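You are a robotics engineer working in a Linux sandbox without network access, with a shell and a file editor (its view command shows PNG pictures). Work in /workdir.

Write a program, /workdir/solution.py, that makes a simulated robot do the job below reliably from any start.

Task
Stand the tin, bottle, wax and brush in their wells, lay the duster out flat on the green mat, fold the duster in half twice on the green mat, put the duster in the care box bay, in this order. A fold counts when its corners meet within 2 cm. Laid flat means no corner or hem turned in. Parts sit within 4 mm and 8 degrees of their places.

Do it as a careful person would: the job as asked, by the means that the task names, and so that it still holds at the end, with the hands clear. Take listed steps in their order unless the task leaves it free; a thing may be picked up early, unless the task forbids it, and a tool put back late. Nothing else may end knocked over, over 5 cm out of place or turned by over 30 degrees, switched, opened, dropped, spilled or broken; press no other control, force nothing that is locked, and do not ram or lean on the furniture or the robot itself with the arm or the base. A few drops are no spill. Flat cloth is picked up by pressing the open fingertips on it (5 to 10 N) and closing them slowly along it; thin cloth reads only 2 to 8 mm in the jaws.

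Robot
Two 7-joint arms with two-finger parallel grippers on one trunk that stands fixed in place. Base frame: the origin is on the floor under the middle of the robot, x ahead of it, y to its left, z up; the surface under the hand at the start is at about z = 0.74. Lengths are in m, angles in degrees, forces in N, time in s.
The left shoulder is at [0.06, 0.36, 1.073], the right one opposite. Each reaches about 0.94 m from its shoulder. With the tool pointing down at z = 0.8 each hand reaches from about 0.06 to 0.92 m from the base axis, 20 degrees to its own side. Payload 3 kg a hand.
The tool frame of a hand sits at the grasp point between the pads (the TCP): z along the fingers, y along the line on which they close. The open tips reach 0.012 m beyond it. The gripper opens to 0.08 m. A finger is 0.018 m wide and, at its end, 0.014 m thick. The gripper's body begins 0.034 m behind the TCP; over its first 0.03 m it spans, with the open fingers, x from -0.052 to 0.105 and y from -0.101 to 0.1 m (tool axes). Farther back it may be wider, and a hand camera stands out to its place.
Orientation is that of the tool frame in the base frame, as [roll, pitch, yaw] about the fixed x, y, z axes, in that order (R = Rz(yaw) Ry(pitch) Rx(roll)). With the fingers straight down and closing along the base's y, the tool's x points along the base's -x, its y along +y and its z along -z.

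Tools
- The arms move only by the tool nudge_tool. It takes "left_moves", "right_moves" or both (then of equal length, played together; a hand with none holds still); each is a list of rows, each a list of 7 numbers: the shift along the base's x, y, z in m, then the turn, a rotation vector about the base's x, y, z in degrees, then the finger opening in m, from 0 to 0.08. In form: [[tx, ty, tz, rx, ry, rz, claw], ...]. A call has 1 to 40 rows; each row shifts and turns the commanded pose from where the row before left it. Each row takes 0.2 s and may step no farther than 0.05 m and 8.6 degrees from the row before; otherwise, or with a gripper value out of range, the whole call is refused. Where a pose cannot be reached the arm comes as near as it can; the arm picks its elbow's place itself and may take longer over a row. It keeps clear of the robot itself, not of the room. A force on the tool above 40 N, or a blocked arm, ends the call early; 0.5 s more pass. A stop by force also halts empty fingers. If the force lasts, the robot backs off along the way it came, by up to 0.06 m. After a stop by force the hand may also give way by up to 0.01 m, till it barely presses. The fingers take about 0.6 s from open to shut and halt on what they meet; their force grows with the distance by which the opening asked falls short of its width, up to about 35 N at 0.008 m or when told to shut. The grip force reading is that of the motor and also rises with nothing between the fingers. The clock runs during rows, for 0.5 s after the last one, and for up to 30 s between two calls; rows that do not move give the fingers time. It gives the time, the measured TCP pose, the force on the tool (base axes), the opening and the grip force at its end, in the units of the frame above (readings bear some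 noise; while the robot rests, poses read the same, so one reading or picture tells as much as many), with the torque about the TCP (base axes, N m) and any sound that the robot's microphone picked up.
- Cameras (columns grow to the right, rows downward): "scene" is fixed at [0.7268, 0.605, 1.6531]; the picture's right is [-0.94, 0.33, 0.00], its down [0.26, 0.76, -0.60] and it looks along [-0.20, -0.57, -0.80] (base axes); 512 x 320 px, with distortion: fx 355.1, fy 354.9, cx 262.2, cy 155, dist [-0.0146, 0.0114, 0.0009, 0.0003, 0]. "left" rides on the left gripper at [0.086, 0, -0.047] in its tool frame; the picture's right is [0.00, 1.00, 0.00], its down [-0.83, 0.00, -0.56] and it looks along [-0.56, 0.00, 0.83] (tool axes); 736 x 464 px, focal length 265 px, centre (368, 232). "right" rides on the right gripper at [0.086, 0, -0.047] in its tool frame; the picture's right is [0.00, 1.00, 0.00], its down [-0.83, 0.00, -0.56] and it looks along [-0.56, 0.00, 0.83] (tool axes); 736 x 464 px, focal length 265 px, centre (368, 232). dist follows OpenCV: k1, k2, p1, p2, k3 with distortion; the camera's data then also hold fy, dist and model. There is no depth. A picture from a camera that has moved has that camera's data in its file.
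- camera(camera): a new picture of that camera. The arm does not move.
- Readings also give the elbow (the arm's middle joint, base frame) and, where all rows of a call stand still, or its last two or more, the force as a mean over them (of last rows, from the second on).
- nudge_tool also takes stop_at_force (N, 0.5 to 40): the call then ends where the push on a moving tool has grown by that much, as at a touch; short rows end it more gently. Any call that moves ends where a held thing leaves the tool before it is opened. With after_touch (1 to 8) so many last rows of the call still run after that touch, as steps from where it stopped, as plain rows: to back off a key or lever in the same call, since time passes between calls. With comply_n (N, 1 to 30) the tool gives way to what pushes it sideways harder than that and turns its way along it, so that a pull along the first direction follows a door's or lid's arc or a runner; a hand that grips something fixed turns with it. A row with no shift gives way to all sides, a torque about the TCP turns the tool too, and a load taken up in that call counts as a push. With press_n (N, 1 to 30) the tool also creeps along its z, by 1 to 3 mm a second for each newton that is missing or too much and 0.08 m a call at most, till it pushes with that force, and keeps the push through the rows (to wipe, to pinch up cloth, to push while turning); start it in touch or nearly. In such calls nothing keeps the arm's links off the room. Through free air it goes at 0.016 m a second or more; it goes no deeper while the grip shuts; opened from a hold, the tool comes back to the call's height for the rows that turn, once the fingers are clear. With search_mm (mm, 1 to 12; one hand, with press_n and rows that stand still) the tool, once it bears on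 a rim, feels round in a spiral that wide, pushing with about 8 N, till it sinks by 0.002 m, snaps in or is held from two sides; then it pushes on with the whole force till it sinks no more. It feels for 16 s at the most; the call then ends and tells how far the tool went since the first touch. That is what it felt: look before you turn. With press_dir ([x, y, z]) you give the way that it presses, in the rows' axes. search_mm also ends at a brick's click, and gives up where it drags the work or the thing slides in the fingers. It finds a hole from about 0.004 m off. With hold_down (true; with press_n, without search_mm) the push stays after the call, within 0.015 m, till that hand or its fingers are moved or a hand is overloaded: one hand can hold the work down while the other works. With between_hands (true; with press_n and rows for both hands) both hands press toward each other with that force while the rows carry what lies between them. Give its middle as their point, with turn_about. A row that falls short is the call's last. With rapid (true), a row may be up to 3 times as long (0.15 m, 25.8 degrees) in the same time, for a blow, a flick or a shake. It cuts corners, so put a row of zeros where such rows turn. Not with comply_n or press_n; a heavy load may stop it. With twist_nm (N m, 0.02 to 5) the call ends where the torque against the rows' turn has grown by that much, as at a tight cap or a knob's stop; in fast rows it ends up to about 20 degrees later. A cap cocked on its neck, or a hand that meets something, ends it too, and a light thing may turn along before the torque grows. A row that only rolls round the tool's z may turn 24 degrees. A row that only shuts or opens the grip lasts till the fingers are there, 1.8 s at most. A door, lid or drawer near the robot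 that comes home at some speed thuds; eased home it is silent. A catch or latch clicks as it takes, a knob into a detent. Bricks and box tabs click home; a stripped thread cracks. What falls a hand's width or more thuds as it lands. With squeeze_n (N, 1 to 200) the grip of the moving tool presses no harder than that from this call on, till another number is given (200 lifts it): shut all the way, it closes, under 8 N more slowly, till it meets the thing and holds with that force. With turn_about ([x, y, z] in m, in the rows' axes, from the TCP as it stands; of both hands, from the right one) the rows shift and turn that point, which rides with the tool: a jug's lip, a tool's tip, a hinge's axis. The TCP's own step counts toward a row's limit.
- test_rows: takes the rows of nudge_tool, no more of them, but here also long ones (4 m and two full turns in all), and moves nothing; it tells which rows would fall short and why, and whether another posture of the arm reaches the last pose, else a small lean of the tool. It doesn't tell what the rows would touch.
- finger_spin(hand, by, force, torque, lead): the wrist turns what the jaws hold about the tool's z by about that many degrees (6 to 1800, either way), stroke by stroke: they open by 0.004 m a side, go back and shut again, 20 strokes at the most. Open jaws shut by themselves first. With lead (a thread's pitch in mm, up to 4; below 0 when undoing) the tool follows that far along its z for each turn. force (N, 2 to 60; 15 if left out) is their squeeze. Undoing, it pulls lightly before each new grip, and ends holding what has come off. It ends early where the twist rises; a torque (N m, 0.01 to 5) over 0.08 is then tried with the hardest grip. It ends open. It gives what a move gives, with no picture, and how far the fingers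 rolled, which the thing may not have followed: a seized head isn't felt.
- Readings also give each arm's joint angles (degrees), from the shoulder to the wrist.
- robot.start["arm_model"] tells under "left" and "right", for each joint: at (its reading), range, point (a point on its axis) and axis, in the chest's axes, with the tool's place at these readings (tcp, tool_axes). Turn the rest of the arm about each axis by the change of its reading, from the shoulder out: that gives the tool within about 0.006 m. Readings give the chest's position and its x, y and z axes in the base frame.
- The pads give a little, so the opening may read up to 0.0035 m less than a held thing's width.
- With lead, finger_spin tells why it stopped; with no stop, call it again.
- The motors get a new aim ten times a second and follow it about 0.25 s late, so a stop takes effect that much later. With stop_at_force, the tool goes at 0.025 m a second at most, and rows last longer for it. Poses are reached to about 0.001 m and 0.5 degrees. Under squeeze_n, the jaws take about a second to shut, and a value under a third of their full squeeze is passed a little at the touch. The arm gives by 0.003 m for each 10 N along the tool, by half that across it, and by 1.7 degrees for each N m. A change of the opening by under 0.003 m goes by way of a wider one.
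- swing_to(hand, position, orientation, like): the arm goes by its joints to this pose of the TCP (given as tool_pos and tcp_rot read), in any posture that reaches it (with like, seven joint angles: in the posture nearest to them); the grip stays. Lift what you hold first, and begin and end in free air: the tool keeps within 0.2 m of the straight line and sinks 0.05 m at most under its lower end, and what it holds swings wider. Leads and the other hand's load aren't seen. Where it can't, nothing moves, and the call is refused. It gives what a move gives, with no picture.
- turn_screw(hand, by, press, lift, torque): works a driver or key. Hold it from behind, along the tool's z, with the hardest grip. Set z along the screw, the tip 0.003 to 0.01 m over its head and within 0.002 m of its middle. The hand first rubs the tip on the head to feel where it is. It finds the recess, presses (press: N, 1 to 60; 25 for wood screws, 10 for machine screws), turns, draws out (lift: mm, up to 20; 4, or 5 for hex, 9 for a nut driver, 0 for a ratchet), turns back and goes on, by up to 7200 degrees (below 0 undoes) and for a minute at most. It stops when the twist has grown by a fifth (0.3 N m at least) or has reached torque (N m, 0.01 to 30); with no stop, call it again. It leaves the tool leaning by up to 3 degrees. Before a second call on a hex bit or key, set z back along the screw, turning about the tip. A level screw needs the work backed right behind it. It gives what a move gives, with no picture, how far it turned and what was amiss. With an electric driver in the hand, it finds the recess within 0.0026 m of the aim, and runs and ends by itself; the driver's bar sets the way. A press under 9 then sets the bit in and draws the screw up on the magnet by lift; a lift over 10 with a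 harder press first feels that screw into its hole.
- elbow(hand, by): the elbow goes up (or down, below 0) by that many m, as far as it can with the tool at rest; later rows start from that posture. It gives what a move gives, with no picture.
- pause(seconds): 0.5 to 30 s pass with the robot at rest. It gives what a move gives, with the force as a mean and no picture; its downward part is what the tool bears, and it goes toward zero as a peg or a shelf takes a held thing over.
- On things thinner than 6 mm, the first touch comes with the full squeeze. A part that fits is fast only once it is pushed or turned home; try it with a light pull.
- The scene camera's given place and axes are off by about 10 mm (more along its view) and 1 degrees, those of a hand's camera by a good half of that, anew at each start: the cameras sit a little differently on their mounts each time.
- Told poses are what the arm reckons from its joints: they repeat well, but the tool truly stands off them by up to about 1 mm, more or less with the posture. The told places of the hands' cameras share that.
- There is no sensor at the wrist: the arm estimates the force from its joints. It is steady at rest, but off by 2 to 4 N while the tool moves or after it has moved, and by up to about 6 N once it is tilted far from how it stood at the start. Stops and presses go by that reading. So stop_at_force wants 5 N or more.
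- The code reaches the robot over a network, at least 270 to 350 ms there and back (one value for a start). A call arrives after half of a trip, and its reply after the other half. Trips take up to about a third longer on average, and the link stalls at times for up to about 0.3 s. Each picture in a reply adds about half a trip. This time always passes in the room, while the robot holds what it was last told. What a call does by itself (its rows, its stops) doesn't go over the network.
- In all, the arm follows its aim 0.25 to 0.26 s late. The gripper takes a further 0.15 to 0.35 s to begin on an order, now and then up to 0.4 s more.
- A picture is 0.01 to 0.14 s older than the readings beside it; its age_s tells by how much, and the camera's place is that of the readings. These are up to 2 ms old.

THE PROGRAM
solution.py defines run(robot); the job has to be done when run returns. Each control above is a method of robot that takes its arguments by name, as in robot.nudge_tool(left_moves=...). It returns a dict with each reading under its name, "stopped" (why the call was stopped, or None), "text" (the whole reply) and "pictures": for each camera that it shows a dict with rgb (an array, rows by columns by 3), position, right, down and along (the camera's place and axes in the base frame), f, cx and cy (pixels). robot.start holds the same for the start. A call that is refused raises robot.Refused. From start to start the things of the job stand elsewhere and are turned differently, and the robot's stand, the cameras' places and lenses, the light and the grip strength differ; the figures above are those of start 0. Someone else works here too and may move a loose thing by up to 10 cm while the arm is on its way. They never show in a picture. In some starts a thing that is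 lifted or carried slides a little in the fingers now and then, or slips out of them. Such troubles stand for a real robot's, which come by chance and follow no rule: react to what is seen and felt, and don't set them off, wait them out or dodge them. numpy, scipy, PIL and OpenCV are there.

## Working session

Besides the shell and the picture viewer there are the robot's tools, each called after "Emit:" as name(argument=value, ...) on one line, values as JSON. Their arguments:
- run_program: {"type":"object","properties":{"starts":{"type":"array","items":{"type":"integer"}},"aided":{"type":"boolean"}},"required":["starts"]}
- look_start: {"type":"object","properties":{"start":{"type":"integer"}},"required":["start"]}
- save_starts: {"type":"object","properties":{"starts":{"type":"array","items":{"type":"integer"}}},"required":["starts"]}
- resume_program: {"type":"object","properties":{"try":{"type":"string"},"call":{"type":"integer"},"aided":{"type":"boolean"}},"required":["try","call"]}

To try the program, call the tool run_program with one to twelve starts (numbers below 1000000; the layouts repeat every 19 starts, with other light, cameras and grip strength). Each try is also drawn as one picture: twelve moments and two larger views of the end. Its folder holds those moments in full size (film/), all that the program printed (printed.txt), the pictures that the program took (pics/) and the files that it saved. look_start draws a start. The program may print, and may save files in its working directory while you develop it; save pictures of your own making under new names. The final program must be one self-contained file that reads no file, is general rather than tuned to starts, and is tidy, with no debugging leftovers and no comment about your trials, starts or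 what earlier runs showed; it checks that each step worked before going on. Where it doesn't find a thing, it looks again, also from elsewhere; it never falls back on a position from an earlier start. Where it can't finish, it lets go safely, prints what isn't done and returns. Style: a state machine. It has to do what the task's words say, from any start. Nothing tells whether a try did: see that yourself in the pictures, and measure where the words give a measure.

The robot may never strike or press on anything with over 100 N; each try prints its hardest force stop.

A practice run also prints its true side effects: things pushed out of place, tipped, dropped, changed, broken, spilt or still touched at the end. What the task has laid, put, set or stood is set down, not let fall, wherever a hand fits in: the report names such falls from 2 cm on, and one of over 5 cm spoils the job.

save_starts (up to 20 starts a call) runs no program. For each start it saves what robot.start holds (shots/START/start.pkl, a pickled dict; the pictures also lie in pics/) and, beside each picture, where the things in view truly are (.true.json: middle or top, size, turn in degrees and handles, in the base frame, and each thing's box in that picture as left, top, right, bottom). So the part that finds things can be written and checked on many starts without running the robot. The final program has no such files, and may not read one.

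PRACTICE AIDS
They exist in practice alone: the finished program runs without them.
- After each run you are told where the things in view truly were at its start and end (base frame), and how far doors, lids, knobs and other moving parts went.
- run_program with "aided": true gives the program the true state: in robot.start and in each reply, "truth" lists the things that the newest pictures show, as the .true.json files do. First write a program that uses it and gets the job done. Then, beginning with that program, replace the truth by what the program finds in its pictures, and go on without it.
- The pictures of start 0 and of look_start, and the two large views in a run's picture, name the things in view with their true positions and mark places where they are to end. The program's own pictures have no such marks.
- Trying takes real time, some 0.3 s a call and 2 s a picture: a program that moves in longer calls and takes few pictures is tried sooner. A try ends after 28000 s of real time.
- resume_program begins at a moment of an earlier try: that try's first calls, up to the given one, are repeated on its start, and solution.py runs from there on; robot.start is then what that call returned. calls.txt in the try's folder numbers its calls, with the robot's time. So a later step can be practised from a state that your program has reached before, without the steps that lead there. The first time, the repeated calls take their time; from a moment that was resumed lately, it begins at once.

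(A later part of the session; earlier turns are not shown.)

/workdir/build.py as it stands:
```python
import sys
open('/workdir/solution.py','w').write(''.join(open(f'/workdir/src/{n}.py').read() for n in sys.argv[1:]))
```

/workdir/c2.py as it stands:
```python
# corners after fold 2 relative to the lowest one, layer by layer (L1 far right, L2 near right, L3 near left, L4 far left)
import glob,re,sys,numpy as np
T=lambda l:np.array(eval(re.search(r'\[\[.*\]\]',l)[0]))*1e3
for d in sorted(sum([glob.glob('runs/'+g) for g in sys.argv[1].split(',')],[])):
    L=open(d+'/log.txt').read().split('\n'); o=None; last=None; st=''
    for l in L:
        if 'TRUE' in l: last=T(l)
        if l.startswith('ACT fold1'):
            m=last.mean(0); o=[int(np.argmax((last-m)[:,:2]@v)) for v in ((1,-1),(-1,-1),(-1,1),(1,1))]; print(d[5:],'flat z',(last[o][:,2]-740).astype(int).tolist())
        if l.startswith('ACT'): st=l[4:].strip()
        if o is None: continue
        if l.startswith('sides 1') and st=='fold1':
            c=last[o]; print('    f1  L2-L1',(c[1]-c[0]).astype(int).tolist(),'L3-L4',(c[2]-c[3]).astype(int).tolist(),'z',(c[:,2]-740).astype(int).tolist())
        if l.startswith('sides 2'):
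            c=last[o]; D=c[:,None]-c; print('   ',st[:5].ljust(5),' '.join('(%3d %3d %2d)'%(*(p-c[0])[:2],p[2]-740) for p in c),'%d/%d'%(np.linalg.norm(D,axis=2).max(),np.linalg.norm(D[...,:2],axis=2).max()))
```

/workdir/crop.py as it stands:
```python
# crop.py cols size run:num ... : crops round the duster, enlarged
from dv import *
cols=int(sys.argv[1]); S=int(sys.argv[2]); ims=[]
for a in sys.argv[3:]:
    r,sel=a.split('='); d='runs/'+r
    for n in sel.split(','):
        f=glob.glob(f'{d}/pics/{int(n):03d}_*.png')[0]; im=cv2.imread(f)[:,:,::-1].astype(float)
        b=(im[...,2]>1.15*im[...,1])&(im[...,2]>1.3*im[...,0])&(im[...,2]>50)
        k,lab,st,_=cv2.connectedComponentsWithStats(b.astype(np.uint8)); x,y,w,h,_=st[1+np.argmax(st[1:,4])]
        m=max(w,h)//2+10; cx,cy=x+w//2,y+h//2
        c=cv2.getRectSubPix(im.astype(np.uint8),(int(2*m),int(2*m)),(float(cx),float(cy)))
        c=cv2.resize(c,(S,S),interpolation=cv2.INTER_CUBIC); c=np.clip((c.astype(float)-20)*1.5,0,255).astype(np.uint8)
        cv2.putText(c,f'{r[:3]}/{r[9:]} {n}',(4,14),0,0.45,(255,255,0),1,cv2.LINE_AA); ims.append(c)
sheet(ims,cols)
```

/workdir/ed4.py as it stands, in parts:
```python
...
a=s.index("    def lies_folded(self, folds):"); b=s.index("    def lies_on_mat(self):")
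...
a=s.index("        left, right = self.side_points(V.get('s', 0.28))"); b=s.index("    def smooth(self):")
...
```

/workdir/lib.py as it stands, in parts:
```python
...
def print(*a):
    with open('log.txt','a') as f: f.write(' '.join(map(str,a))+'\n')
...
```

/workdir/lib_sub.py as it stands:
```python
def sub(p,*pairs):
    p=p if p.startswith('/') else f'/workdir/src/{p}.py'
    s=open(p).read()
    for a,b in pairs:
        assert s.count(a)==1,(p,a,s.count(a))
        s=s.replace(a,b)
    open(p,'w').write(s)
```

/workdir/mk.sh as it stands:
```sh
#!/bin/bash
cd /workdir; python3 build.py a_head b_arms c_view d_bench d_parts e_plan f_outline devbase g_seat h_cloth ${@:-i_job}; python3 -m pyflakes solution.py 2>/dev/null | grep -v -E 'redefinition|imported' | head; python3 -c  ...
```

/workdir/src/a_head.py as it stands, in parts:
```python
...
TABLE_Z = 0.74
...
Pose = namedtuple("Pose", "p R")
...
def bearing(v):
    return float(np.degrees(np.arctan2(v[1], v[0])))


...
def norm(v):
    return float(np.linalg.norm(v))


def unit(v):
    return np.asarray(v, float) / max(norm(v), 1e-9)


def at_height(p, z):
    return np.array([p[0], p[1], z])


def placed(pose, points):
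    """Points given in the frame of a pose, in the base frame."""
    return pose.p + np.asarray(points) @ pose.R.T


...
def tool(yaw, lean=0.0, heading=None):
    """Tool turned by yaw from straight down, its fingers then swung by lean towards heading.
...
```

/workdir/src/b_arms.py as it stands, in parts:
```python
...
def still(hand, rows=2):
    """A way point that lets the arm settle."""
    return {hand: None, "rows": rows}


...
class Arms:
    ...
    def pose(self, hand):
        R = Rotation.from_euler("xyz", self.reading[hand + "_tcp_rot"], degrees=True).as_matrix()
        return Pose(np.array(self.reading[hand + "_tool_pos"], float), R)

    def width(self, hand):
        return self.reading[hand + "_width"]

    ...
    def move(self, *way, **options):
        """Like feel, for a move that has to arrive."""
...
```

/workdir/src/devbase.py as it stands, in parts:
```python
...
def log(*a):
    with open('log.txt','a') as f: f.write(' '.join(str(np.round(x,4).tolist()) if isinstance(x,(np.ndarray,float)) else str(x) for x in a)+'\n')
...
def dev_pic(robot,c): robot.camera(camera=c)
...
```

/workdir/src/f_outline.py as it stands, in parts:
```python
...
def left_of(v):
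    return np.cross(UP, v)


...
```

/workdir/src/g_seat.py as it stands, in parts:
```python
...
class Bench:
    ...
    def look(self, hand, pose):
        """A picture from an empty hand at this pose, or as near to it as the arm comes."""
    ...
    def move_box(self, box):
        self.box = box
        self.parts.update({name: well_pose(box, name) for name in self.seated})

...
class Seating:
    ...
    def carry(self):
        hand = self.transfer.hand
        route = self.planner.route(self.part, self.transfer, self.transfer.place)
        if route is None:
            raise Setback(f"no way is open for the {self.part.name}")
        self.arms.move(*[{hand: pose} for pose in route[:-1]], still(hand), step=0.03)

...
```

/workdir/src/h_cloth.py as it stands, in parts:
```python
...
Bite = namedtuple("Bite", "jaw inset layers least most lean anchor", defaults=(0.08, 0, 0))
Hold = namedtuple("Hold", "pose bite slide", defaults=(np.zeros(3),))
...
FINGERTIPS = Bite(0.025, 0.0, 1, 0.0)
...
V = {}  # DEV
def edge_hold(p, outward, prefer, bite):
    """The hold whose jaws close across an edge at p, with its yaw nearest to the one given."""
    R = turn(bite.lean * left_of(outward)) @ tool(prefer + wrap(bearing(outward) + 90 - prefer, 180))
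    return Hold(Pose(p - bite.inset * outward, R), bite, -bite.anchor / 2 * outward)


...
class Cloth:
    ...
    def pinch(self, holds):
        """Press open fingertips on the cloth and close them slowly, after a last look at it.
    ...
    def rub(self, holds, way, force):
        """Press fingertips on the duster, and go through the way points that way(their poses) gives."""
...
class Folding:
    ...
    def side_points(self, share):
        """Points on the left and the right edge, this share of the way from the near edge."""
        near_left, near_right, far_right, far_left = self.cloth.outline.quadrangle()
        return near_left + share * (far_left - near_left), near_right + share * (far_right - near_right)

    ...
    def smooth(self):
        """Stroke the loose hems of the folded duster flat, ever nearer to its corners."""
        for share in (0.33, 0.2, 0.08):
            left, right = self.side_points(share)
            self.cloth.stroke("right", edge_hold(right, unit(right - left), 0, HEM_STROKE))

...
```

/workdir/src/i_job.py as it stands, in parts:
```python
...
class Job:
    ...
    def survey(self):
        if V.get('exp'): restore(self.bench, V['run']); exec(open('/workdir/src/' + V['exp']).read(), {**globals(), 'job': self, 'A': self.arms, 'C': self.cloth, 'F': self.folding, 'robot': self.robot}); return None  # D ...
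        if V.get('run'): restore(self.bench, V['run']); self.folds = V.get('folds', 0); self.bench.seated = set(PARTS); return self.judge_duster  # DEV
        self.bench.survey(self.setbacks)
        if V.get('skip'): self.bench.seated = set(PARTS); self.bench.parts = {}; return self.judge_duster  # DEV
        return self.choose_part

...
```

```bash
cd /workdir; cat > acts.py <<'E'
import sys,glob,re,numpy as np
def tr(x,k):
    c=np.array(eval(re.search(r'\[\[.*\]\]',x)[0]))*1e3; D=c[:,None]-c; D3=np.linalg.norm(D,axis=2); D2=np.linalg.norm(D[...,:2],axis=2)
    if k==2: return '%d/%d'%(D3.max(),D2.max())
    return '%d/%d'%(np.sort(D3.ravel())[7],np.sort(D2.ravel())[7])
for d in sorted(glob.glob('runs/'+sys.argv[1]),key=lambda d:int(d.split('start')[1])):
    L=open(d+'/log.txt').read().split('\n'); out=[]; last=None; pic=''; shown=False
    for l in L:
        if ' pic ' in l: pic=l.split()[2][:3] if len(l.split())>2 else ''
        if 'TRUE' in l: last=l
        if l.startswith('ACT'): out.append(l.split()[1]); shown=False
        if l.startswith('SETB'): out.append('!'+' '.join(l.split()[2:5]))
        if l.startswith('STEP'): out.append('\n      '+l[5:])
        if l.startswith('sides') and not shown and out:
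            k=int(l.split()[1]); a=re.findall(r'\[[^\]]*\]',l); fill=float(l.split(']')[1].split()[0]); shown=True
            if k or fill>0.88: out[-1]+='(@%s %s%s%s)'%(pic,[round(x) for x in eval(a[0])],a[1],' '+tr(last,k) if k and last else '')
            else: out[-1]+='(%d)'%(fill*100)
    print(d[5:],' '.join(out).replace(', ',','))
E
python3 acts.py '057_*'; grep -h '^proud' runs/057_*/log.txt | awk '{printf "%s %.1f %s L%s; ",$2,$3,substr($4,1,1),$5}'
```

```text
057_start133 tip(50) tip(@160 [-12,-18,-10,-9][7,3,3,3]) stretch(@169 [-5,-10,-4,-8][5,3,1,4]) slide(@176 [-8,-8,-3,-9][5,3,1,5]) fold1(@193 [9,0,-4,-2][13,6,1,7] 18/18) corners(@205 [8,-1,-5,-1][14,5,2,5] 18/17) hem(87) hem(@237 [-4,-6,-6,-1][5,1,-2,2]) stretch(@246 [-1,-3,-3,-2][4,1,-2,3]) fold1(@261 [3,0,-3,-2][6,3,1,1] 4/3) corners(@272 [1,-1,-6,-1][6,2,1,2] 5/4) fold2(@283 [1,1,-2,3][5,2,2,3] 43/29) draw(@294 [19,-5,-22,-20][6,8,2,-4] 42/33) smooth(@314 [14,1,-12,-9][6,4,2,-2] 34/27) unfold(34) tip(40) tip(43)
057_start134 tip(49) hem(41) tip(43) tip(80) hem(@212 [-8,-6,-6,-5][1,5,3,-2]) stretch(@221 [-8,-7,-7,-5][2,6,3,-2]) stretch(@230 [-6,-5,-5,-4][1,6,2,-2]) fold1(@245 [-2,-1,-4,-1][3,4,0,0] 21/11) corners(@257 [-3,0,-6,-1][2,3,0,1] 14/5) fold2(@267 [-1,6,1,2][2,7,3,3] 36/24) smooth(@287 [6,10,0,0][3,11,2,3] 23/23) unfold(43) tip(35) tip(33) tip(46)
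057_start135 !wax is not !brush is not(18) tip !fingers did not(23) tip !fingers did not(23) tip(47) tip(40) tip(45) hem(83) hem(@254 [-7,-5,-8,-5][2,0,1,1]) stretch(@263 [-5,-4,-4,-3][3,0,3,1]) fold1(@278 [5,-8,-7,2][5,7,-2,1] 9/9) corners(@289 [5,-5,-8,1][5,5,-1,0] 9/8) fold2(@300 [11,-2,-2,0][3,4,1,1] 27/22) smooth(@319 [10,-1,-2,1][3,4,2,1] 18/16) unfold(49) tip(63) hem(@366 [-4,-1,-23,-9][4,3,5,25]) turn(@373 [-2,-2,-16,-12][3,3,6,27]) turn(@379 [-2,-2,-15,-12][2,3,6,30])
057_start136 tip(41) tip(71) hem(@176 [-2,-1,-19,-7][9,4,6,27]) turn(@183 [-2,-1,-16,-9][8,4,6,29]) turn(@189 [-2,-1,-17,-9][8,4,6,28]) hem(@207 [-6,-2,-8,-5][3,4,8,1]) stretch(@216 [-2,-4,-5,-2][3,3,9,0]) fold1(@231 [2,-1,-6,-2][5,6,0,-1] 18/9) corners(@243 [-1,-2,-4,0][2,3,1,1] 14/7) fold2(@253 [2,2,1,2][3,2,7,3] 25/11) smooth(@273 [3,4,2,2][3,3,8,3] 15/7) stow(@285 [2,-2,-10,-9][5,4,3,-4] 18/3) 
      stowed [[1,-2,1],[0,-2,4],[2,1,18]] 18/3 rumples 37 
      diag stroke [[0,-3,1],[0,-1,3],[-3,-5,27]] 27/5 rumples 0 !right arm fell
057_start137 tip !fingers did not(24) tip(44) tip(@175 [-7,-5,-4,-3][4,3,2,6]) fold1(@191 [0,-1,-4,0][5,5,-1,1] 7/4) corners(@202 [-1,0,-7,0][5,5,0,1] 8/4) fold2 !fingers did not(@219 [-10,1,-5,-2][3,4,1,3] 8/4) fold2(@230 [-3,-2,-11,4][6,1,3,-1] 19/12) smooth(@250 [0,-3,-9,4][6,3,2,-1] 12/7) stow(@262 [6,-3,-30,-9][9,6,2,-10] 17/12) unfold(53) tip(65) hem(@311 [-7,-13,-20,-2][0,3,42,4]) turn(@318 [-6,-12,-17,-3][0,4,39,4]) turn(@324 [-6,-12,-17,-3][0,4,38,4]) hem(@340 [-3,-3,-12,-4][2,2,0,-1]) fold1(@355 [3,0,-7,0][4,4,0,1] 8/4) corners(@366 [1,-1,-6,-1][3,2,1,2] 7/3) fold2 !fingers did not(@382 [-14,1,-9,-3][0,2,3,7] 12/6)
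057_start139 tip !fingers did not(27) tip(53) hem(77) hem(@195 [-5,-3,-9,-3][5,3,3,5]) fold1(@210 [2,0,-7,-1][6,6,-1,0] 9/4) corners(@222 [1,-2,-11,0][5,4,-1,0] 9/6) fold2(@233 [7,0,-3,2][4,6,3,2] 43/37) smooth(@254 [9,4,1,2][4,9,5,2] 29/25) unfold(37) tip(50) hem(86) hem(@314 [-4,-4,-9,-1][4,10,-1,4]) stretch(@323 [-4,-4,-9,1][4,11,-1,5]) stretch(@331 [-4,-4,-8,1][4,11,-1,5]) stretch(@340 [-3,-2,-4,0][3,11,-1,6]) turn(@346 [-4,-3,-4,0][3,6,-1,6]) fold1(@361 [3,-5,-1,3][2,9,2,1] 21/8) corners(@372 [0,-2,-3,2][2,7,-1,1] 19/7) fold2(@382 [8,-3,-20,5][4,0,-6,6] 22/20) draw(@393 [13,3,-4,-7][6,4,6,2] 20/20) smooth(@413 [14,5,0,-7][5,5,7,1] 20/20) unfold(35)
057_start141 tip !duster has slipped(30) tip(46) hem(46) tip(41) tip !fingers did not(40) hem(73) tip(83) hem(@269 [-12,-2,-5,-14][21,5,0,2]) turn(@276 [-12,-2,-5,-15][20,5,0,2]) turn(@283 [-13,-2,-5,-16][21,5,0,2]) hem(@299 [-2,0,-13,-11][5,2,2,19]) turn(@305 [-4,-5,-11,-4][3,2,0,0]) stretch(@314 [-3,-3,-5,-2][2,2,0,-1]) fold1(@329 [-1,-1,-2,-2][3,2,-1,1] 64/64) corners(@340 [-3,-1,-5,-2][2,2,0,0] 65/65) fold2(@351 [-3,-2,-1,7][5,1,12,4] 56/52) draw(@361 [4,0,-6,-8][4,2,8,-2] 61/58) smooth(@380 [9,2,-2,-5][4,2,6,-1] 22/17) stow(@392 [-36,12,-22,-2][1,15,-2,4] 33/26) unfold(31)
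057_start143 tip(39) tip(80) hem(@182 [-3,-5,-10,-2][1,2,-1,3]) stretch(@191 [-2,-3,-4,-1][2,1,0,2]) slide(@198 [-7,-3,-3,0][2,0,1,2]) fold1(@214 [2,0,-4,0][6,3,1,-2] 5/3) corners(@225 [1,0,-6,-1][5,3,1,-1] 5/4) fold2(@236 [4,2,-1,1][4,1,3,3] 22/12) smooth(@257 [6,2,-1,1][3,1,2,3] 12/5) stow(@269 [3,3,-13,-11][4,4,3,-2] 13/10) 
      stowed [[1,-3,6],[1,7,11],[3,1,12]] 13/9 rumples 0 
      diag stroke [[1,-3,4],[3,0,10],[0,5,11]] 12/8 rumples 0 !right arm fell
057_start145 tip !fingers did not(24) tip(48) tip(42) hem(42) tip(43) tip(38) tip(40) tip(@289 [-15,-7,-8,-3][4,7,1,0]) stretch(@298 [-4,-7,-10,-5][4,12,0,-1]) turn(@304 [-4,-7,-11,-6][4,6,-1,-1]) fold1(@319 [-2,-2,-3,1][6,4,3,0] 16/5) corners(@330 [0,-2,-5,2][5,3,3,1] 15/7) fold2(@341 [4,2,2,1][3,2,3,3] 23/6) smooth(@361 [4,2,2,1][3,4,3,3] 10/7) stow(@373 [6,1,-12,-6][4,7,1,-2] 12/6) 
      stowed [[5,-4,6],[2,0,7],[1,1,12]] 12/6 rumples 20 
      diag stroke [[4,-7,5],[1,-2,5],[0,-4,14]] 14/8 rumples 0 !right arm fell
057_start146 !in row 15(17) tip(40) tip(50) tip(70) tip(62) hem(@227 [-10,3,-12,-11][7,4,6,45]) turn(@233 [-11,2,-9,-10][7,4,6,46]) turn(@240 [-11,2,-8,-13][7,4,6,44]) hem(@256 [-5,1,-6,-4][16,5,9,4]) turn(@263 [-3,-1,-7,-2][12,5,9,2]) turn(@269 [-4,0,-7,-4][11,5,9,3]) hem(@286 [-4,-3,-4,-3][5,7,4,6]) fold1(@301 [-2,1,-2,0][4,7,0,2] 6/6) corners(@312 [-1,0,-3,0][2,5,0,2] 4/4) fold2(@322 [-3,3,1,0][3,0,8,1] 21/9) smooth(@343 [4,4,0,1][3,2,6,2] 14/6) stow(@355 [10,1,-17,-11][7,7,2,-4] 23/20) 
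      stowed [[0,4,2],[0,20,12],[1,9,19]] 23/19 rumples 28 
      diag stroke [[0,3,2],[0,17,10],[2,7,16]] 19/17 rumples 4 !right arm fell
057_start147 tip !fingers did not(23) tip(34) tip(55) tip(80) tip !fingers did not(78) tip(56) hem(87) hem(@268 [-1,2,-7,-1][3,7,1,3]) slide(@275 [-4,1,-2,-1][4,5,2,6]) fold1(@290 [1,0,-2,2][6,4,2,0] 14/5) corners(@301 [-1,1,-4,1][5,2,2,1] 11/3) fold2(@312 [0,4,4,4][3,1,8,2] 22/8) smooth(@331 [4,5,2,4][3,3,6,2] 18/6) stow(@343 [2,2,-5,-8][4,4,3,0] 25/16) 
      stowed [[0,4,12],[6,4,16],[7,15,20]] 25/16 rumples 81 
      diag stroke [[0,0,10],[3,1,11],[0,8,19]] 20/7 rumples 0 !right arm fell
057_start151 tip(51) tip(@159 [-3,-14,-20,-1][7,5,-1,4]) stretch(@168 [-2,-15,-20,0][8,6,-1,4]) stretch(@177 [-4,-12,-8,-4][6,4,2,4]) stretch(@186 [-4,-13,-8,-2][7,4,2,4]) fold1(@202 [10,-5,-4,2][7,13,-1,2] 14/14) corners(@213 [8,-3,-5,3][6,12,-2,3] 17/17) hem(85) hem(@246 [-4,-4,-7,-3][5,2,1,3]) stretch(@255 [-1,0,-2,-1][4,3,2,1]) slide(@262 [-2,-3,-6,1][5,3,1,2]) fold1(@277 [3,1,-2,1][4,4,0,2] 8/4) corners(@288 [0,1,-4,2][3,3,2,2] 7/5) fold2 !fingers did not(@304 [-11,4,-2,-3][5,2,4,9] 16/10) fold2(@315 [11,-1,2,2][5,9,8,3] 29/25) smooth(@334 [14,-1,2,3][5,7,6,2] 26/22) unfold(46) tip(77) hem(84) hem(80)
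tin 0.1 T L0; bottle 0.3 T L0; wax 0.4 T L1; brush 0.5 T L16; tin -0.2 T L0; bottle -0.5 T L1; wax -0.6 T L0; brush -0.3 T L2; tin 0.3 T L35; bottle 0.2 T L2; wax 0.1 T L48; brush -0.2 T L2; tin 0.2 T L1; bottle -0.1 T L0; wax -0.0 T L0; brush 0.3 T L12; tin 0.3 T L36; bottle 0.5 T L1; wax 0.5 T L14; brush 0.3 T L16; tin -0.0 T L35; bottle -0.1 T L1; wax 0.2 T L0; brush 0.1 T L2; tin 0.1 T L0; bottle 0.2 T L0; wax 0.0 T L0; brush 0.2 T L19; tin 0.3 T L26; bottle 0.4 T L35; wax -0.0 T L49; brush 1.4 T L35; tin -0.2 T L1; bottle -0.3 F L1; wax -0.4 T L0; brush 0.2 T L2; brush -0.4 T L3; tin 0.3 T L36; bottle 0.3 T L1; wax 0.3 T L0; brush 0.3 T L36; tin 0.7 T L16; bottle 0.5 T L15; wax 0.1 F L48; brush 0.3 F L48; tin 0.1 T L0; bottle -0.0 T L15; wax 0.1 T L0; brush 0.3 T L2; 
```

```bash
cd /workdir; python3 c2.py '057_*' | awk '!s[$0]++' | cut -c1-120; python3 t_w.py | grep ^057 | sed 's/, /,/g' | cut -c1-40; python3 crop.py 5 288 057_start133=283,294 057_start134=267,287 057_start135=300,319 057_start139=233,254,382 057_start151=304,315 057_start137=219,230,262 057_start141=329
```

```text
057_start133 flat z [14, 6, 1, 15]
    f1  L2-L1 [-2, 14, 7] L3-L4 [15, 10, 3] z [1, 8, 4, 1]
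057_start133 flat z [10, 3, 1, 14]
    f1  L2-L1 [-2, 3, 3] L3-L4 [-1, 2, 1] z [1, 4, 2, 1]
    fold2 (  0   0  1) ( -2   3  5) (  6   7 24) ( 12  27 33) 43/29
    draw  (  0   0  1) ( -1   5  6) (  5   7 17) (  9  32 28) 42/33
    smoot (  0   0  1) ( -2   5  5) (  4   6 12) (  1  27 22) 34/27
057_start134 flat z [2, 18, 9, 10]
    f1  L2-L1 [6, 10, 18] L3-L4 [1, 3, 10] z [1, 19, 11, 1]
    fold2 (  0   0  1) (  4   5 16) (  5  -2 19) (  3  22 30) 36/24
    smoot (  0   0  1) (  1   3 10) (  3  -4 11) ( -7  17 15) 23/23
057_start135 flat z [17, 2, 1, 3]
    f1  L2-L1 [2, -4, 5] L3-L4 [-1, -9, 4] z [1, 6, 5, 1]
    fold2 (  0   0  1) (  3  -6  1) ( 13   5  6) (  5  16 17) 27/22
    smoot (  0   0  1) (  2  -6  1) (  4   4  6) (  1  10 11) 18/16
057_start136 flat z [17, 1, 12, 14]
    f1  L2-L1 [0, -4, 1] L3-L4 [-1, -9, 16] z [1, 2, 17, 1]
    fold2 (  0   0  1) ( -1  -3  2) ( -3  -5  3) (  0   6 26) 25/11
    smoot (  0   0  1) ( -1  -3  2) ( -5  -5  4) ( -1  -2 16) 15/7
    stow  (  0   0  7) (  1  -2  8) (  0  -2 11) (  2   1 25) 18/3
057_start137 flat z [16, 6, 1, 1]
    f1  L2-L1 [0, 4, 6] L3-L4 [0, 4, 0] z [1, 7, 3, 3]
    fold2 (  0   0  1) ( -1   4  5) (  3  -3 14) (  1   9 18) 19/12
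    smoot (  0   0  1) ( -1   3  4) (  2  -4 12) (  0   2 13) 12/7
    stow  (  0   0  7) ( -1   7 10) (  2   1 18) (  2  12 19) 17/12
057_start137 flat z [10, 5, 3, 12]
    f1  L2-L1 [-1, 4, 7] L3-L4 [0, 3, 6] z [1, 8, 7, 1]
057_start139 flat z [7, 1, 5, 16]
    f1  L2-L1 [-3, 3, 1] L3-L4 [1, 4, 8] z [1, 2, 9, 1]
    fold2 (  0   0  1) ( -3   4  3) (  3  -7  5) ( 12  29 27) 43/37
    smoot (  0   0  1) ( -2   3  3) (  2  -7  5) ( -4  18 20) 29/25
057_start139 flat z [9, 16, 1, 1]
    f1  L2-L1 [1, 8, 20] L3-L4 [-3, 5, 4] z [1, 21, 10, 6]
    fold2 (  0   0  1) ( -7   7  3) (-10 -13  7) (  1   2 19) 22/20
    draw  (  0   0  1) ( -8   7  4) ( -7 -13  7) ( -9   4  7) 20/20
    smoot (  0   0  1) ( -8   6  2) ( -7 -14  1) (-12   4  4) 20/20
057_start141 flat z [10, 1, 1, 23]
    f1  L2-L1 [-4, 1, 1] L3-L4 [-46, 45, 0] z [4, 5, 1, 1]
    fold2 (  0   0  1) ( -3   1  2) ( -3 -10 14) ( 22  36 34) 56/52
    draw  (  0   0  1) ( -3   0  2) ( -1 -10 15) ( 19  45 34) 61/58
    smoot (  0   0  1) ( -2   0  3) ( -3 -11  9) ( -4   6 22) 22/17
    stow  (  0   0  7) ( -1  10  7) ( -7  -2 27) (-12  24 27) 33/26
057_start143 flat z [8, 5, 1, 14]
    f1  L2-L1 [0, -3, 5] L3-L4 [-2, -3, 1] z [1, 6, 2, 1]
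    fold2 (  0   0  1) ( -1  -4  4) ( -1  -1 20) (  0   8 22) 22/12
    smoot (  0   0  1) (  0  -4  5) ( -3  -4 12) ( -1   1 13) 12/5
    stow  (  0   0  7) (  1  -3 13) (  3   1 19) (  1   7 18) 13/10
057_start145 flat z [23, 13, 1, 6]
    f1  L2-L1 [1, 3, 16] L3-L4 [-2, -5, 0] z [1, 17, 3, 3]
    fold2 (  0   0  1) (  2  -5 10) ( -1  -6 11) (  3  -1 24) 23/6
    smoot (  0   0  1) (  2  -7  5) ( -2  -6  6) ( -1  -4 11) 10/7
    stow  (  0   0  7) (  5  -4 13) (  2   0 14) (  1   1 19) 12/6
057_start146 flat z [16, 1, 9, 1]
    f1  L2-L1 [0, 6, 2] L3-L4 [-1, 3, 1] z [1, 3, 11, 10]
    fold2 (  0   0  1) ( -2   2  2) ( -3   0 21) (  4   7 21) 21/9
    smoot (  0   0  1) ( -1   1  2) ( -5  -3 14) ( -1   2 13) 14/6
    stow  (  0   0  7) (  0   4  9) (  1   9 26) (  0  20 19) 23/20
057_start147 flat z [9, 14, 1, 16]
    f1  L2-L1 [1, 5, 14] L3-L4 [0, -1, 2] z [1, 15, 3, 1]
    fold2 (  0   0  1) ( -1   0  6) ( -1  -1 18) (  2   7 22) 22/8
    smoot (  0   0  1) ( -1   0  4) ( -2  -6 12) ( -1   0 19) 18/6
    stow  (  0   0  7) (  0   4 19) (  6   4 23) (  7  15 27) 25/16
057_start151 flat z [4, 3, 4, 16]
    f1  L2-L1 [-9, 11, 0] L3-L4 [1, 10, 6] z [6, 6, 7, 1]
057_start151 flat z [2, 1, 6, 15]
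    f1  L2-L1 [-2, 4, 0] L3-L4 [0, 4, 8] z [4, 4, 9, 1]
    fold2 (  0   0  3) ( -2   4  4) (  8 -13  1) (  5  12 16) 29/25
    smoot (  0   0  3) ( -2   4  3) (  5 -13  1) (  1   9 16) 26/22
057_133 3.2 xy29 p [0.56 0.06] dz -2.0 z
057_134 3.1 xy24 p [0.51 0.  ] dz -3.3 z
057_135 3.2 xy22 p [ 0.49 -0.07] dz -1.8
057_136 5.8 xy11 p [ 0.51 -0.07] dz -1.8
057_137 3.1 xy290 p [0.5  0.05] dz -3.5 
057_137 3.4 xy12 p [0.51 0.05] dz -3.8 z
057_137 2.8 xy287 p [0.5  0.05] dz -2.1 
057_139 3.0 xy37 p [0.46 0.  ] dz -3.4 z
057_139 4.1 xy20 p [0.46 0.  ] dz -2.8 z
057_141 3.5 xy52 p [ 0.5  -0.05] dz -0.7
057_143 6.5 xy12 p [ 0.61 -0.12] dz -3.6
057_145 5.5 xy6 p [0.51 0.  ] dz -1.9 z 
057_146 3.4 xy9 p [ 0.5  -0.04] dz -4.1 
057_147 6.0 xy8 p [0.6  0.03] dz -2.4 z 
057_151 8.6 xy292 p [ 0.46 -0.05] dz -2.
057_151 3.6 xy25 p [ 0.47 -0.06] dz -4.4
```

View /workdir/v/m.png

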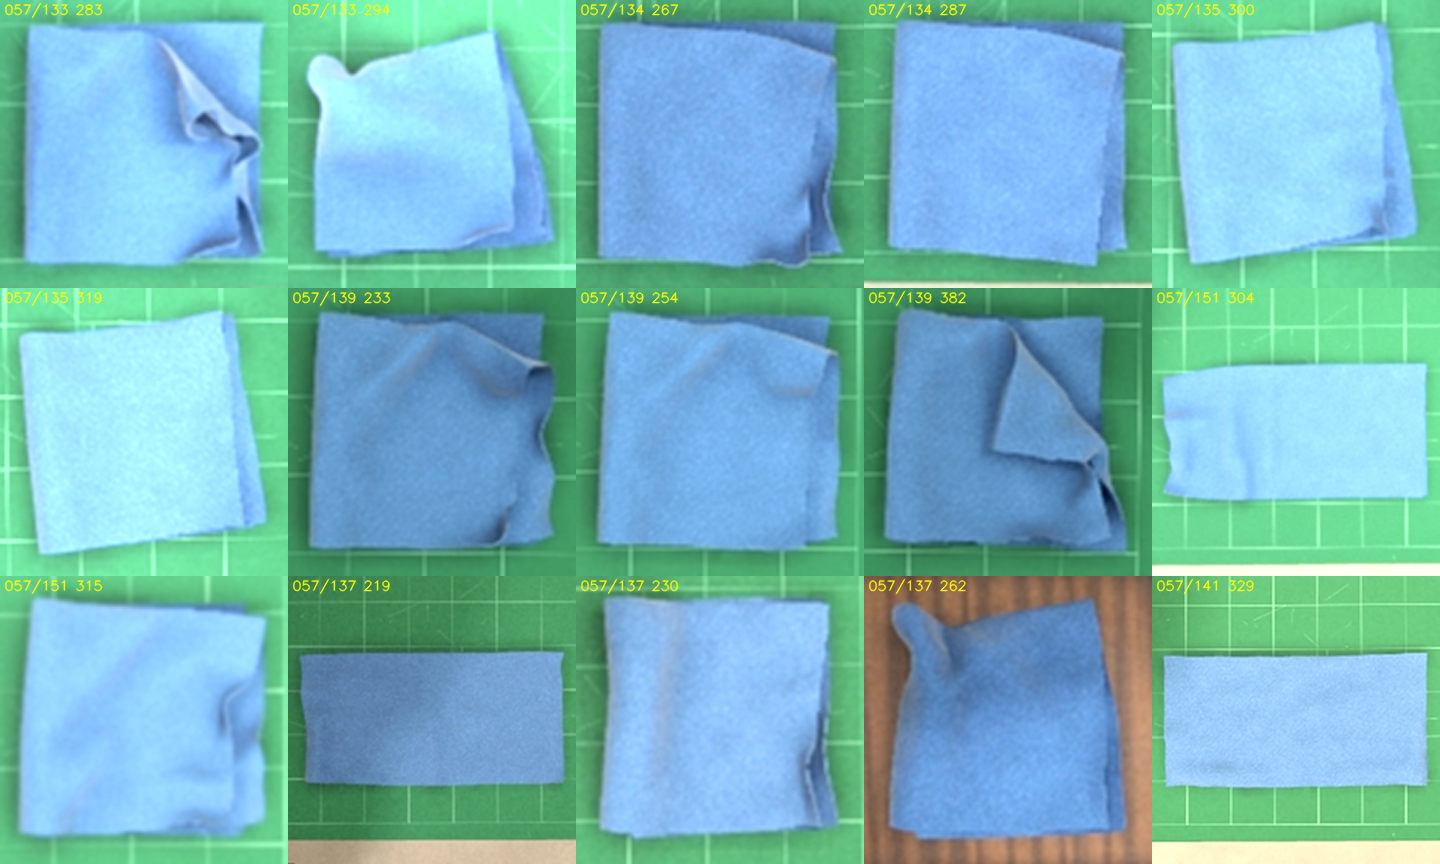

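```bash
cd /workdir; cat > t_curl.py <<'E'
import glob,re,numpy as np
R=[]
for d in sorted(glob.glob('runs/05[5-7]_start*')):
    L=open(d+'/log.txt').read().split('\n'); last=None; pend=None; hist=[[] for _ in range(4)]
    for l in L:
        if 'TRUE' in l: last=np.array(eval(re.search(r'\[\[.*\]\]',l)[0]))
        if l.startswith('ACT hem') or l.startswith('ACT tip'):
            P=[np.array(eval(x)) for x in re.findall(r'\[[^\]]*\]',l)]; pend=[l.split()[1],[(int(np.argmin(np.linalg.norm(last[:,:2]-p,axis=1))),np.linalg.norm(last[:,:2]-p,axis=1).min()*1e3) for p in P],None]
        if l.startswith('pinched') and pend and pend[2] is None:
            pend[2]=eval(l[8:l.index(']')+1]); pend.append([list(h) for h in hist])
            for k,dist in pend[1]:
                if dist<60: hist[k].append('%s%d'%(pend[0][0],dist))
        if l.startswith('sides') and pend:
            if pend[2] and float(l.split(']')[1].split()[0])>0.93 and l.split()[1]=='0':
                for (k,dist),w,side in zip(pend[1],pend[2],'LR'): R.append((pend[0],side,round(dist),round(last[k,2]*1e3-740),round(w,1),pend[3][k]))
            pend=None
for kind in ('hem','tip'):
  for lo,hi in ((0,28),(28,40),(40,52),(52,65),(65,200)):
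    for fresh in (True,False):
      for side in 'LR':
        z=[r[3] for r in R if r[0]==kind and r[1]==side and lo<=r[2]<hi and (not r[5])==fresh]
        if z: print(kind,lo,hi,'fresh' if fresh else 'used ',side,sorted(z))
E
python3 t_curl.py; grep -E 'ACT|^#[0-9]+ (t=|pic)' runs/057_start137/log.txt | grep -B2 -E 'ACT (fold2|corners)' | cut -c1-40; cat c2.py | head -30
```

```text
hem 0 28 fresh R [7]
hem 0 28 used  L [6, 12, 15, 15, 15, 16, 16, 16, 17, 17, 17, 17, 17, 17]
hem 0 28 used  R [5, 13]
hem 28 40 fresh L [3, 5, 6]
hem 28 40 used  L [1, 1, 1, 1, 2, 3, 5, 6, 11, 12, 13, 13, 14, 19]
hem 28 40 used  R [1, 1, 1, 9, 10, 14, 14, 17, 18]
hem 40 52 fresh L [1, 4, 7, 13]
hem 40 52 fresh R [5, 5, 6, 7, 17]
hem 40 52 used  L [1, 1, 1, 1, 3, 4, 9, 9, 10, 10, 11, 12, 12, 13, 13, 15, 15, 15, 16, 17, 17, 17, 18, 22, 23]
hem 40 52 used  R [1, 1, 2, 4, 6, 6, 7, 7, 7, 7, 7, 8, 8, 9, 9, 10, 10, 10, 10, 10, 11, 11, 12, 12, 13, 14, 14, 14, 14, 15, 16, 16, 16, 16, 16, 16, 17, 17, 17, 18, 20, 21, 29]
hem 52 65 fresh L [3]
hem 52 65 used  L [7]
hem 65 200 used  R [1, 7]
tip 0 28 fresh L [1, 5, 16, 17, 17]
tip 0 28 fresh R [9, 14, 15]
tip 0 28 used  L [1, 1, 6, 10, 16, 16]
tip 0 28 used  R [1, 5, 7, 13, 15, 15, 16, 23]
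#154 t=400.5 r=900 right [0.4525, -0.081
#155 pic 191_right.png
ACT corners
--
#164 t=440.3 r=1016 right [0.4524, -0.08
#165 pic 202_right.png
ACT fold2
--
#179 t=482.7 r=1097 right [0.4521, -0.08
#180 pic 219_right.png
ACT fold2
--
#304 t=889.7 r=1955 right [0.4534, -0.08
#305 pic 355_right.png
ACT corners
--
#314 t=930.6 r=2031 right [0.4509, -0.08
#315 pic 366_right.png
ACT fold2
# corners after fold 2 relative to the lowest one, layer by layer (L1 far right, L2 near right, L3 near left, L4 far left)
import glob,re,sys,numpy as np
T=lambda l:np.array(eval(re.search(r'\[\[.*\]\]',l)[0]))*1e3
for d in sorted(sum([glob.glob('runs/'+g) for g in sys.argv[1].split(',')],[])):
    L=open(d+'/log.txt').read().split('\n'); o=None; last=None; st=''
    for l in L:
        if 'TRUE' in l: last=T(l)
        if l.startswith('ACT fold1'):
            m=last.mean(0); o=[int(np.argmax((last-m)[:,:2]@v)) for v in ((1,-1),(-1,-1),(-1,1),(1,1))]; print(d[5:],'flat z',(last[o][:,2]-740).astype(int).tolist())
        if l.startswith('ACT'): st=l[4:].strip()
        if o is None: continue
        if l.startswith('sides 1') and st=='fold1':
            c=last[o]; print('    f1  L2-L1',(c[1]-c[0]).astype(int).tolist(),'L3-L4',(c[2]-c[3]).astype(int).tolist(),'z',(c[:,2]-740).astype(int).tolist())
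        if l.startswith('sides 2'):
            c=last[o]; D=c[:,None]-c; print('   ',st[:5].ljust(5),' '.join('(%3d %3d %2d)'%(*(p-c[0])[:2],p[2]-740) for p in c),'%d/%d'%(np.linalg.norm(D,axis=2).max(),np.linalg.norm(D[...,:2],axis=2).max()))
```

```bash
cd /workdir; cat > src/x6.py <<'E'
def rel(msg):
    c=np.array(robot.truth['duster']['own_corners'])[order]*1e3; D=c[:,None]-c
    log('STEP',msg,'L2-L1',(c[1]-c[0]).round().astype(int).tolist(),'L3-L4',(c[2]-c[3]).round().astype(int).tolist(),*(['|',*['(%d %d %d)'%(*(p-c[0])[:2],p[2]-740) for p in c],'%d/%d'%(np.linalg.norm(D,axis=2).max(),np.linalg.norm(D[...,:2],axis=2).max())] if abs(D).max()<120 else []))
C.look()
c=np.array(robot.truth['duster']['own_corners']); i=np.argsort(c[:,1]); order=[*sorted(i[:2],key=lambda k:c[k,2]),*sorted(i[2:],key=lambda k:-c[k,2])]
order=V.get('order',order); log('order',order); rel('start')
share=V.get('share',0.35); left,right=F.side_points(share); across=unit(right-left)
if V.get('pre'):
    hold=Hold(Pose(left+V.get('at',0.04)*across,tool(0)),FINGERTIPS._replace(jaw=0.0,layers=2))
    C.rub({'right':hold},lambda low:[{'right':low['right'].p+V['pre']*across,'step':0.002},still('right')],V.get('force',5))
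    dev_pic(robot,'right'); rel('pre')
bite=Bite(*V.get('bite',(0.04,0.013)),2,0.001,0.08,*V.get('la',(2.5,1.2)))
C.pinch({'right':edge_hold(left,-across,0,bite)}); rel('w %.1f'%(A.width('right')*1e3))
start=placed(A.pose('right'),(0,0,0.012)); end=right-(bite.inset+bite.jaw/2-V.get('over',0.003))*across-0.003*left_of(across)
def tips_at(p,height,lean):
    R=tool(bearing(across)+90,lean,bearing(-across)); return {'right':Pose(at_height(p,TABLE_Z+height)-0.012*R[:,2],R)}
C.carry([tips_at(start+(s+(1-np.cos(np.pi*s))/2)/2*(end-start),0.004+0.01*s+V.get('arc',0.05)*np.sin(np.pi*s),np.interp(s,(0,0.15,0.5),(0,5,25))) for s in np.linspace(0,1,12)[1:]],0.025)
C.holds={}
A.move({**tips_at(end+0.012*across,0.014,25),'right_jaw':0.02,'rows':4})
A.move(tips_at(end+0.045*across,0.032,25),tips_at(end+0.06*across,0.09,0),step=0.015)
C.look(); rel('folded')
if V.get('smooth'): F.smooth(); C.look(); rel('smoothed')
E
python3 - <<'E'
from lib_sub import sub
sub('i_job',("exec(open('/workdir/src/' + V['exp']).read(), {**globals(), 'job': self,","self.bench.move_box(self.bench.box); exec(open('/workdir/src/' + V['exp']).read(), {**globals(), 'job': self,"))
E
./mk.sh; cat > queue.txt <<'E'
run='057_start137',exp='x6.py',pre=0.010
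run='057_start137',exp='x6.py',bite=(0.058,0.022)
run='057_start137',exp='x6.py',bite=(0.034,0.010)
E
grep -E 'TRUE' runs/057_start137/log.txt | sed -n 1,40p | grep -m3 pairs
```

```text
   TRUE 0.09 [[0.615, 0.066, 0.765], [0.622, 0.064, 0.766], [0.623, -0.226, 0.772], [0.604, -0.22, 0.766]] top 0.912 pairs [ 7. 21.]
   TRUE 0.49 [[0.45, 0.066, 0.743], [0.449, 0.061, 0.743], [0.449, -0.232, 0.741], [0.45, -0.228, 0.748]] top 0.762 pairs [5. 8.]
   TRUE 0.51 [[0.45, 0.065, 0.743], [0.45, 0.061, 0.743], [0.449, -0.232, 0.741], [0.449, -0.228, 0.747]] top 0.754 pairs [4. 7.]
```

Emit:
resume_program(try="057_start137", call=165, aided=true)

```text
start 137: the program ran to its end; ended at 485 s after 17 calls; force stops 0; side effects: none; picture: runs/058_start137/film.png
truly, at the start (base frame, m): dubbin tin middle [0.39, 0.327, 0.754], turned -102.0 degrees; oil bottle middle [0.54, 0.419, 0.779], turned -92.0 degrees; wax block middle [0.44, 0.245, 0.757], turned 98.0 degrees; horsehair brush middle [0.589, 0.079, 0.757], turned -108.0 degrees; duster middle [0.55, -0.101, 0.761], its own corners [[0.49, -0.003, 0.741], [0.542, -0.099, 0.741], [0.671, -0.155, 0.748], [0.484, -0.101, 0.741]], 22% lying open; green mat top [0.578, -0.08, 0.74], turned -90.0 degrees; care box bay top [0.591, 0.245, 0.746], turned -90.0 degrees; wooden care box middle [0.628, 0.245, 0.753], turned -90.0 degrees; pocket panel middle [0.668, -0.395, 0.759], turned -90.0 degrees; order box lid flap middle [0.598, 0.587, 0.741], turned to 0.0 degrees (shut 90.0, open 0.0); ring tab middle [0.863, -0.317, 0.759], turned -90.0 degrees; flap panel middle [0.758, -0.395, 0.759], turned -90.0 degrees
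truly, at the end (base frame, m): dubbin tin middle [0.73, 0.326, 0.76], turned -109.0 degrees; oil bottle middle [0.728, 0.261, 0.785], turned -86.0 degrees; wax block middle [0.729, 0.21, 0.763], turned 90.0 degrees; horsehair brush middle [0.728, 0.16, 0.763], turned -90.0 degrees; duster middle [0.515, -0.158, 0.748], its own corners [[0.451, -0.232, 0.757], [0.457, -0.219, 0.76], [0.449, -0.231, 0.741], [0.448, -0.227, 0.744]], 25% lying open; green mat top [0.578, -0.08, 0.74], turned -90.0 degrees; care box bay top [0.591, 0.245, 0.746], turned -90.0 degrees; order box right lid wing middle [0.489, 0.688, 0.741], turned to 0.0 degrees (shut 90.0, open 0.0); order box lid flap middle [0.598, 0.587, 0.741], turned to 0.0 degrees (shut 90.0, open 0.0); order box lid middle [0.598, 0.691, 0.741], turned to 0.0 degrees (shut 90.0, open 0.0); order box back wall middle [0.598, 0.799, 0.741], turned to -0.0 degrees (shut 90.0, open 0.0); order box left lid wing middle [0.707, 0.688, 0.741], turned to 0.0 degrees (shut 90.0, open 0.0)
truly, parts that move: order box lid flap turns from 90 (shut) to 0 (open) degrees: 0 at the start, 0 to 0 on the way, 0 at the end; order box right lid wing turns from 90 (shut) to 0 (open) degrees: 0 at the start, 0 to 0 on the way, 0 at the end; order box lid turns from 90 (shut) to 0 (open) degrees: 0 at the start, 0 to 0 on the way, 0 at the end; order box back wall turns from 90 (shut) to 0 (open) degrees: -0 at the start, -0 to -0 on the way, -0 at the end; order box left lid wing turns from 90 (shut) to 0 (open) degrees: 0 at the start, 0 to 0 on the way, 0 at the end; order box left back ear turns from 90 (shut) to 0 (open) degrees: 0 at the start, 0 to 0 on the way, 0 at the end
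run='057_start137',exp='x6.py',pre=0.010
```

Emit:
resume_program(try="057_start137", call=165, aided=true)

```text
start 137: the program ran to its end; ended at 474 s after 12 calls; force stops 0; side effects: none; picture: runs/059_start137/film.png
truly, at the start (base frame, m): dubbin tin middle [0.39, 0.327, 0.754], turned -102.0 degrees; oil bottle middle [0.54, 0.419, 0.779], turned -92.0 degrees; wax block middle [0.44, 0.245, 0.757], turned 98.0 degrees; horsehair brush middle [0.589, 0.079, 0.757], turned -108.0 degrees; duster middle [0.55, -0.101, 0.761], its own corners [[0.49, -0.003, 0.741], [0.542, -0.099, 0.741], [0.671, -0.155, 0.748], [0.484, -0.101, 0.741]], 22% lying open; green mat top [0.578, -0.08, 0.74], turned -90.0 degrees; care box bay top [0.591, 0.245, 0.746], turned -90.0 degrees; wooden care box middle [0.628, 0.245, 0.753], turned -90.0 degrees; pocket panel middle [0.668, -0.395, 0.759], turned -90.0 degrees; order box lid flap middle [0.598, 0.587, 0.741], turned to 0.0 degrees (shut 90.0, open 0.0); ring tab middle [0.863, -0.317, 0.759], turned -90.0 degrees; flap panel middle [0.758, -0.395, 0.759], turned -90.0 degrees
truly, at the end (base frame, m): dubbin tin middle [0.73, 0.326, 0.76], turned -109.0 degrees; oil bottle middle [0.728, 0.261, 0.785], turned -86.0 degrees; wax block middle [0.729, 0.21, 0.763], turned 90.0 degrees; horsehair brush middle [0.728, 0.16, 0.763], turned -90.0 degrees; duster middle [0.518, -0.158, 0.745], its own corners [[0.445, -0.225, 0.757], [0.447, -0.206, 0.756], [0.449, -0.233, 0.741], [0.449, -0.229, 0.747]], 27% lying open; green mat top [0.578, -0.08, 0.74], turned -90.0 degrees; care box bay top [0.591, 0.245, 0.746], turned -90.0 degrees; order box right lid wing middle [0.489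, 0.688, 0.741], turned to 0.0 degrees (shut 90.0, open 0.0); order box lid flap middle [0.598, 0.587, 0.741], turned to 0.0 degrees (shut 90.0, open 0.0); order box lid middle [0.598, 0.691, 0.741], turned to 0.0 degrees (shut 90.0, open 0.0); order box right back ear middle [0.48, 0.8, 0.741], turned to 0.0 degrees (shut 90.0, open 0.0); order box back wall middle [0.598, 0.799, 0.741], turned to -0.0 degrees (shut 90.0, open 0.0); order box left lid wing middle [0.707, 0.688, 0.741], turned to 0.0 degrees (shut 90.0, open 0.0); order box right side middle [0.48, 0.911, 0.741], turned to 0.0 degrees (shut 90.0, open 0.0)
truly, parts that move: order box lid flap turns from 90 (shut) to 0 (open) degrees: 0 at the start, 0 to 0 on the way, 0 at the end; order box right lid wing turns from 90 (shut) to 0 (open) degrees: 0 at the start, 0 to 0 on the way, 0 at the end; order box lid turns from 90 (shut) to 0 (open) degrees: 0 at the start, 0 to 0 on the way, 0 at the end; order box right back ear turns from 90 (shut) to 0 (open) degrees: 0 at the start, 0 to 0 on the way, 0 at the end; order box back wall turns from 90 (shut) to 0 (open) degrees: -0 at the start, -0 to -0 on the way, -0 at the end; order box left lid wing turns from 90 (shut) to 0 (open) degrees: 0 at the start, 0 to 0 on the way, 0 at the end; order box right side turns from 90 (shut) to 0 (open) degrees: 0 at the start, 0 to 0 on the way, 0 at the end
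run='057_start137',exp='x6.py',bite=(0.058,0.022)
```

Emit:
resume_program(try="057_start137", call=165, aided=true)

```text
start 137: the program ran to its end; ended at 474 s after 12 calls; force stops 0; side effects: none; picture: runs/060_start137/film.png
truly, at the start (base frame, m): dubbin tin middle [0.39, 0.327, 0.754], turned -102.0 degrees; oil bottle middle [0.54, 0.419, 0.779], turned -92.0 degrees; wax block middle [0.44, 0.245, 0.757], turned 98.0 degrees; horsehair brush middle [0.589, 0.079, 0.757], turned -108.0 degrees; duster middle [0.55, -0.101, 0.761], its own corners [[0.49, -0.003, 0.741], [0.542, -0.099, 0.741], [0.671, -0.155, 0.748], [0.484, -0.101, 0.741]], 22% lying open; green mat top [0.578, -0.08, 0.74], turned -90.0 degrees; care box bay top [0.591, 0.245, 0.746], turned -90.0 degrees; wooden care box middle [0.628, 0.245, 0.753], turned -90.0 degrees; pocket panel middle [0.668, -0.395, 0.759], turned -90.0 degrees; order box lid flap middle [0.598, 0.587, 0.741], turned to 0.0 degrees (shut 90.0, open 0.0); ring tab middle [0.863, -0.317, 0.759], turned -90.0 degrees; flap panel middle [0.758, -0.395, 0.759], turned -90.0 degrees
truly, at the end (base frame, m): dubbin tin middle [0.73, 0.326, 0.76], turned -109.0 degrees; oil bottle middle [0.728, 0.261, 0.785], turned -86.0 degrees; wax block middle [0.729, 0.21, 0.763], turned 90.0 degrees; horsehair brush middle [0.728, 0.16, 0.763], turned -90.0 degrees; duster middle [0.511, -0.136, 0.749], its own corners [[0.456, -0.208, 0.75], [0.418, -0.021, 0.741], [0.449, -0.23, 0.741], [0.449, -0.226, 0.747]], 33% lying open; green mat top [0.578, -0.08, 0.74], turned -90.0 degrees; care box bay top [0.591, 0.245, 0.746], turned -90.0 degrees; order box right lid wing middle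 [0.489, 0.688, 0.741], turned to 0.0 degrees (shut 90.0, open 0.0); order box lid flap middle [0.598, 0.587, 0.741], turned to 0.0 degrees (shut 90.0, open 0.0); order box lid middle [0.598, 0.691, 0.741], turned to 0.0 degrees (shut 90.0, open 0.0); order box right back ear middle [0.48, 0.8, 0.741], turned to 0.0 degrees (shut 90.0, open 0.0); order box back wall middle [0.598, 0.799, 0.741], turned to -0.0 degrees (shut 90.0, open 0.0); order box left lid wing middle [0.707, 0.688, 0.741], turned to 0.0 degrees (shut 90.0, open 0.0); order box right side middle [0.48, 0.911, 0.741], turned to 0.0 degrees (shut 90.0, open 0.0)
truly, parts that move: order box lid flap turns from 90 (shut) to 0 (open) degrees: 0 at the start, 0 to 0 on the way, 0 at the end; order box right lid wing turns from 90 (shut) to 0 (open) degrees: 0 at the start, 0 to 0 on the way, 0 at the end; order box lid turns from 90 (shut) to 0 (open) degrees: 0 at the start, 0 to 0 on the way, 0 at the end; order box right back ear turns from 90 (shut) to 0 (open) degrees: 0 at the start, 0 to 0 on the way, 0 at the end; order box back wall turns from 90 (shut) to 0 (open) degrees: -0 at the start, -0 to -0 on the way, -0 at the end; order box left lid wing turns from 90 (shut) to 0 (open) degrees: 0 at the start, 0 to 0 on the way, 0 at the end; order box right side turns from 90 (shut) to 0 (open) degrees: 0 at the start, 0 to 0 on the way, 0 at the end
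run='057_start137',exp='x6.py',bite=(0.034,0.010)
```

```bash
cd /workdir; cat > ex.sh <<'E'
for d in $(ls -d runs/$1 | sort -V); do echo "${d#runs/} $(grep VARIANT $d/log.txt | sed "s/.*x[0-9]*.py',\?//")"; grep -E '^(STEP|SETB)' $d/log.txt | sed 's/, /,/g; s/^STEP/   /' | grep -v -E '^ +start' | cut -c1-150; done
E
bash ex.sh '0{58,59,60}_*' 2>/dev/null; bash ex.sh '05[89]_*'; bash ex.sh '060_*'; grep -h -E 'order|STEP start' runs/058*/log.txt
```

```text
058_start137 pre=0.010
    pre L2-L1 [0,4,7] L3-L4 [0,-5,0]
    w 2.8 L2-L1 [0,4,7] L3-L4 [6,-1,-9]
    folded L2-L1 [-1,4,3] L3-L4 [6,13,3] | (0 0 1) (-1 4 4) (8 12 20) (2 -1 17) 23/14
059_start137 bite=(0.058,0.022)
    w 3.4 L2-L1 [-1,4,7] L3-L4 [-8,-6,-1]
    folded L2-L1 [0,4,6] L3-L4 [2,19,-1] | (0 0 1) (0 4 7) (-2 27 16) (-4 8 17) 30/27
060_start137 bite=(0.034,0.010)
    w 1.9 L2-L1 [0,4,7] L3-L4 [-4,26,-16]
    folded L2-L1 [0,4,6] L3-L4 [-38,187,-9]
order [np.int64(2), np.int64(3), np.int64(1), np.int64(0)]
STEP start L2-L1 [0, 4, 7] L3-L4 [0, -4, 1]
```

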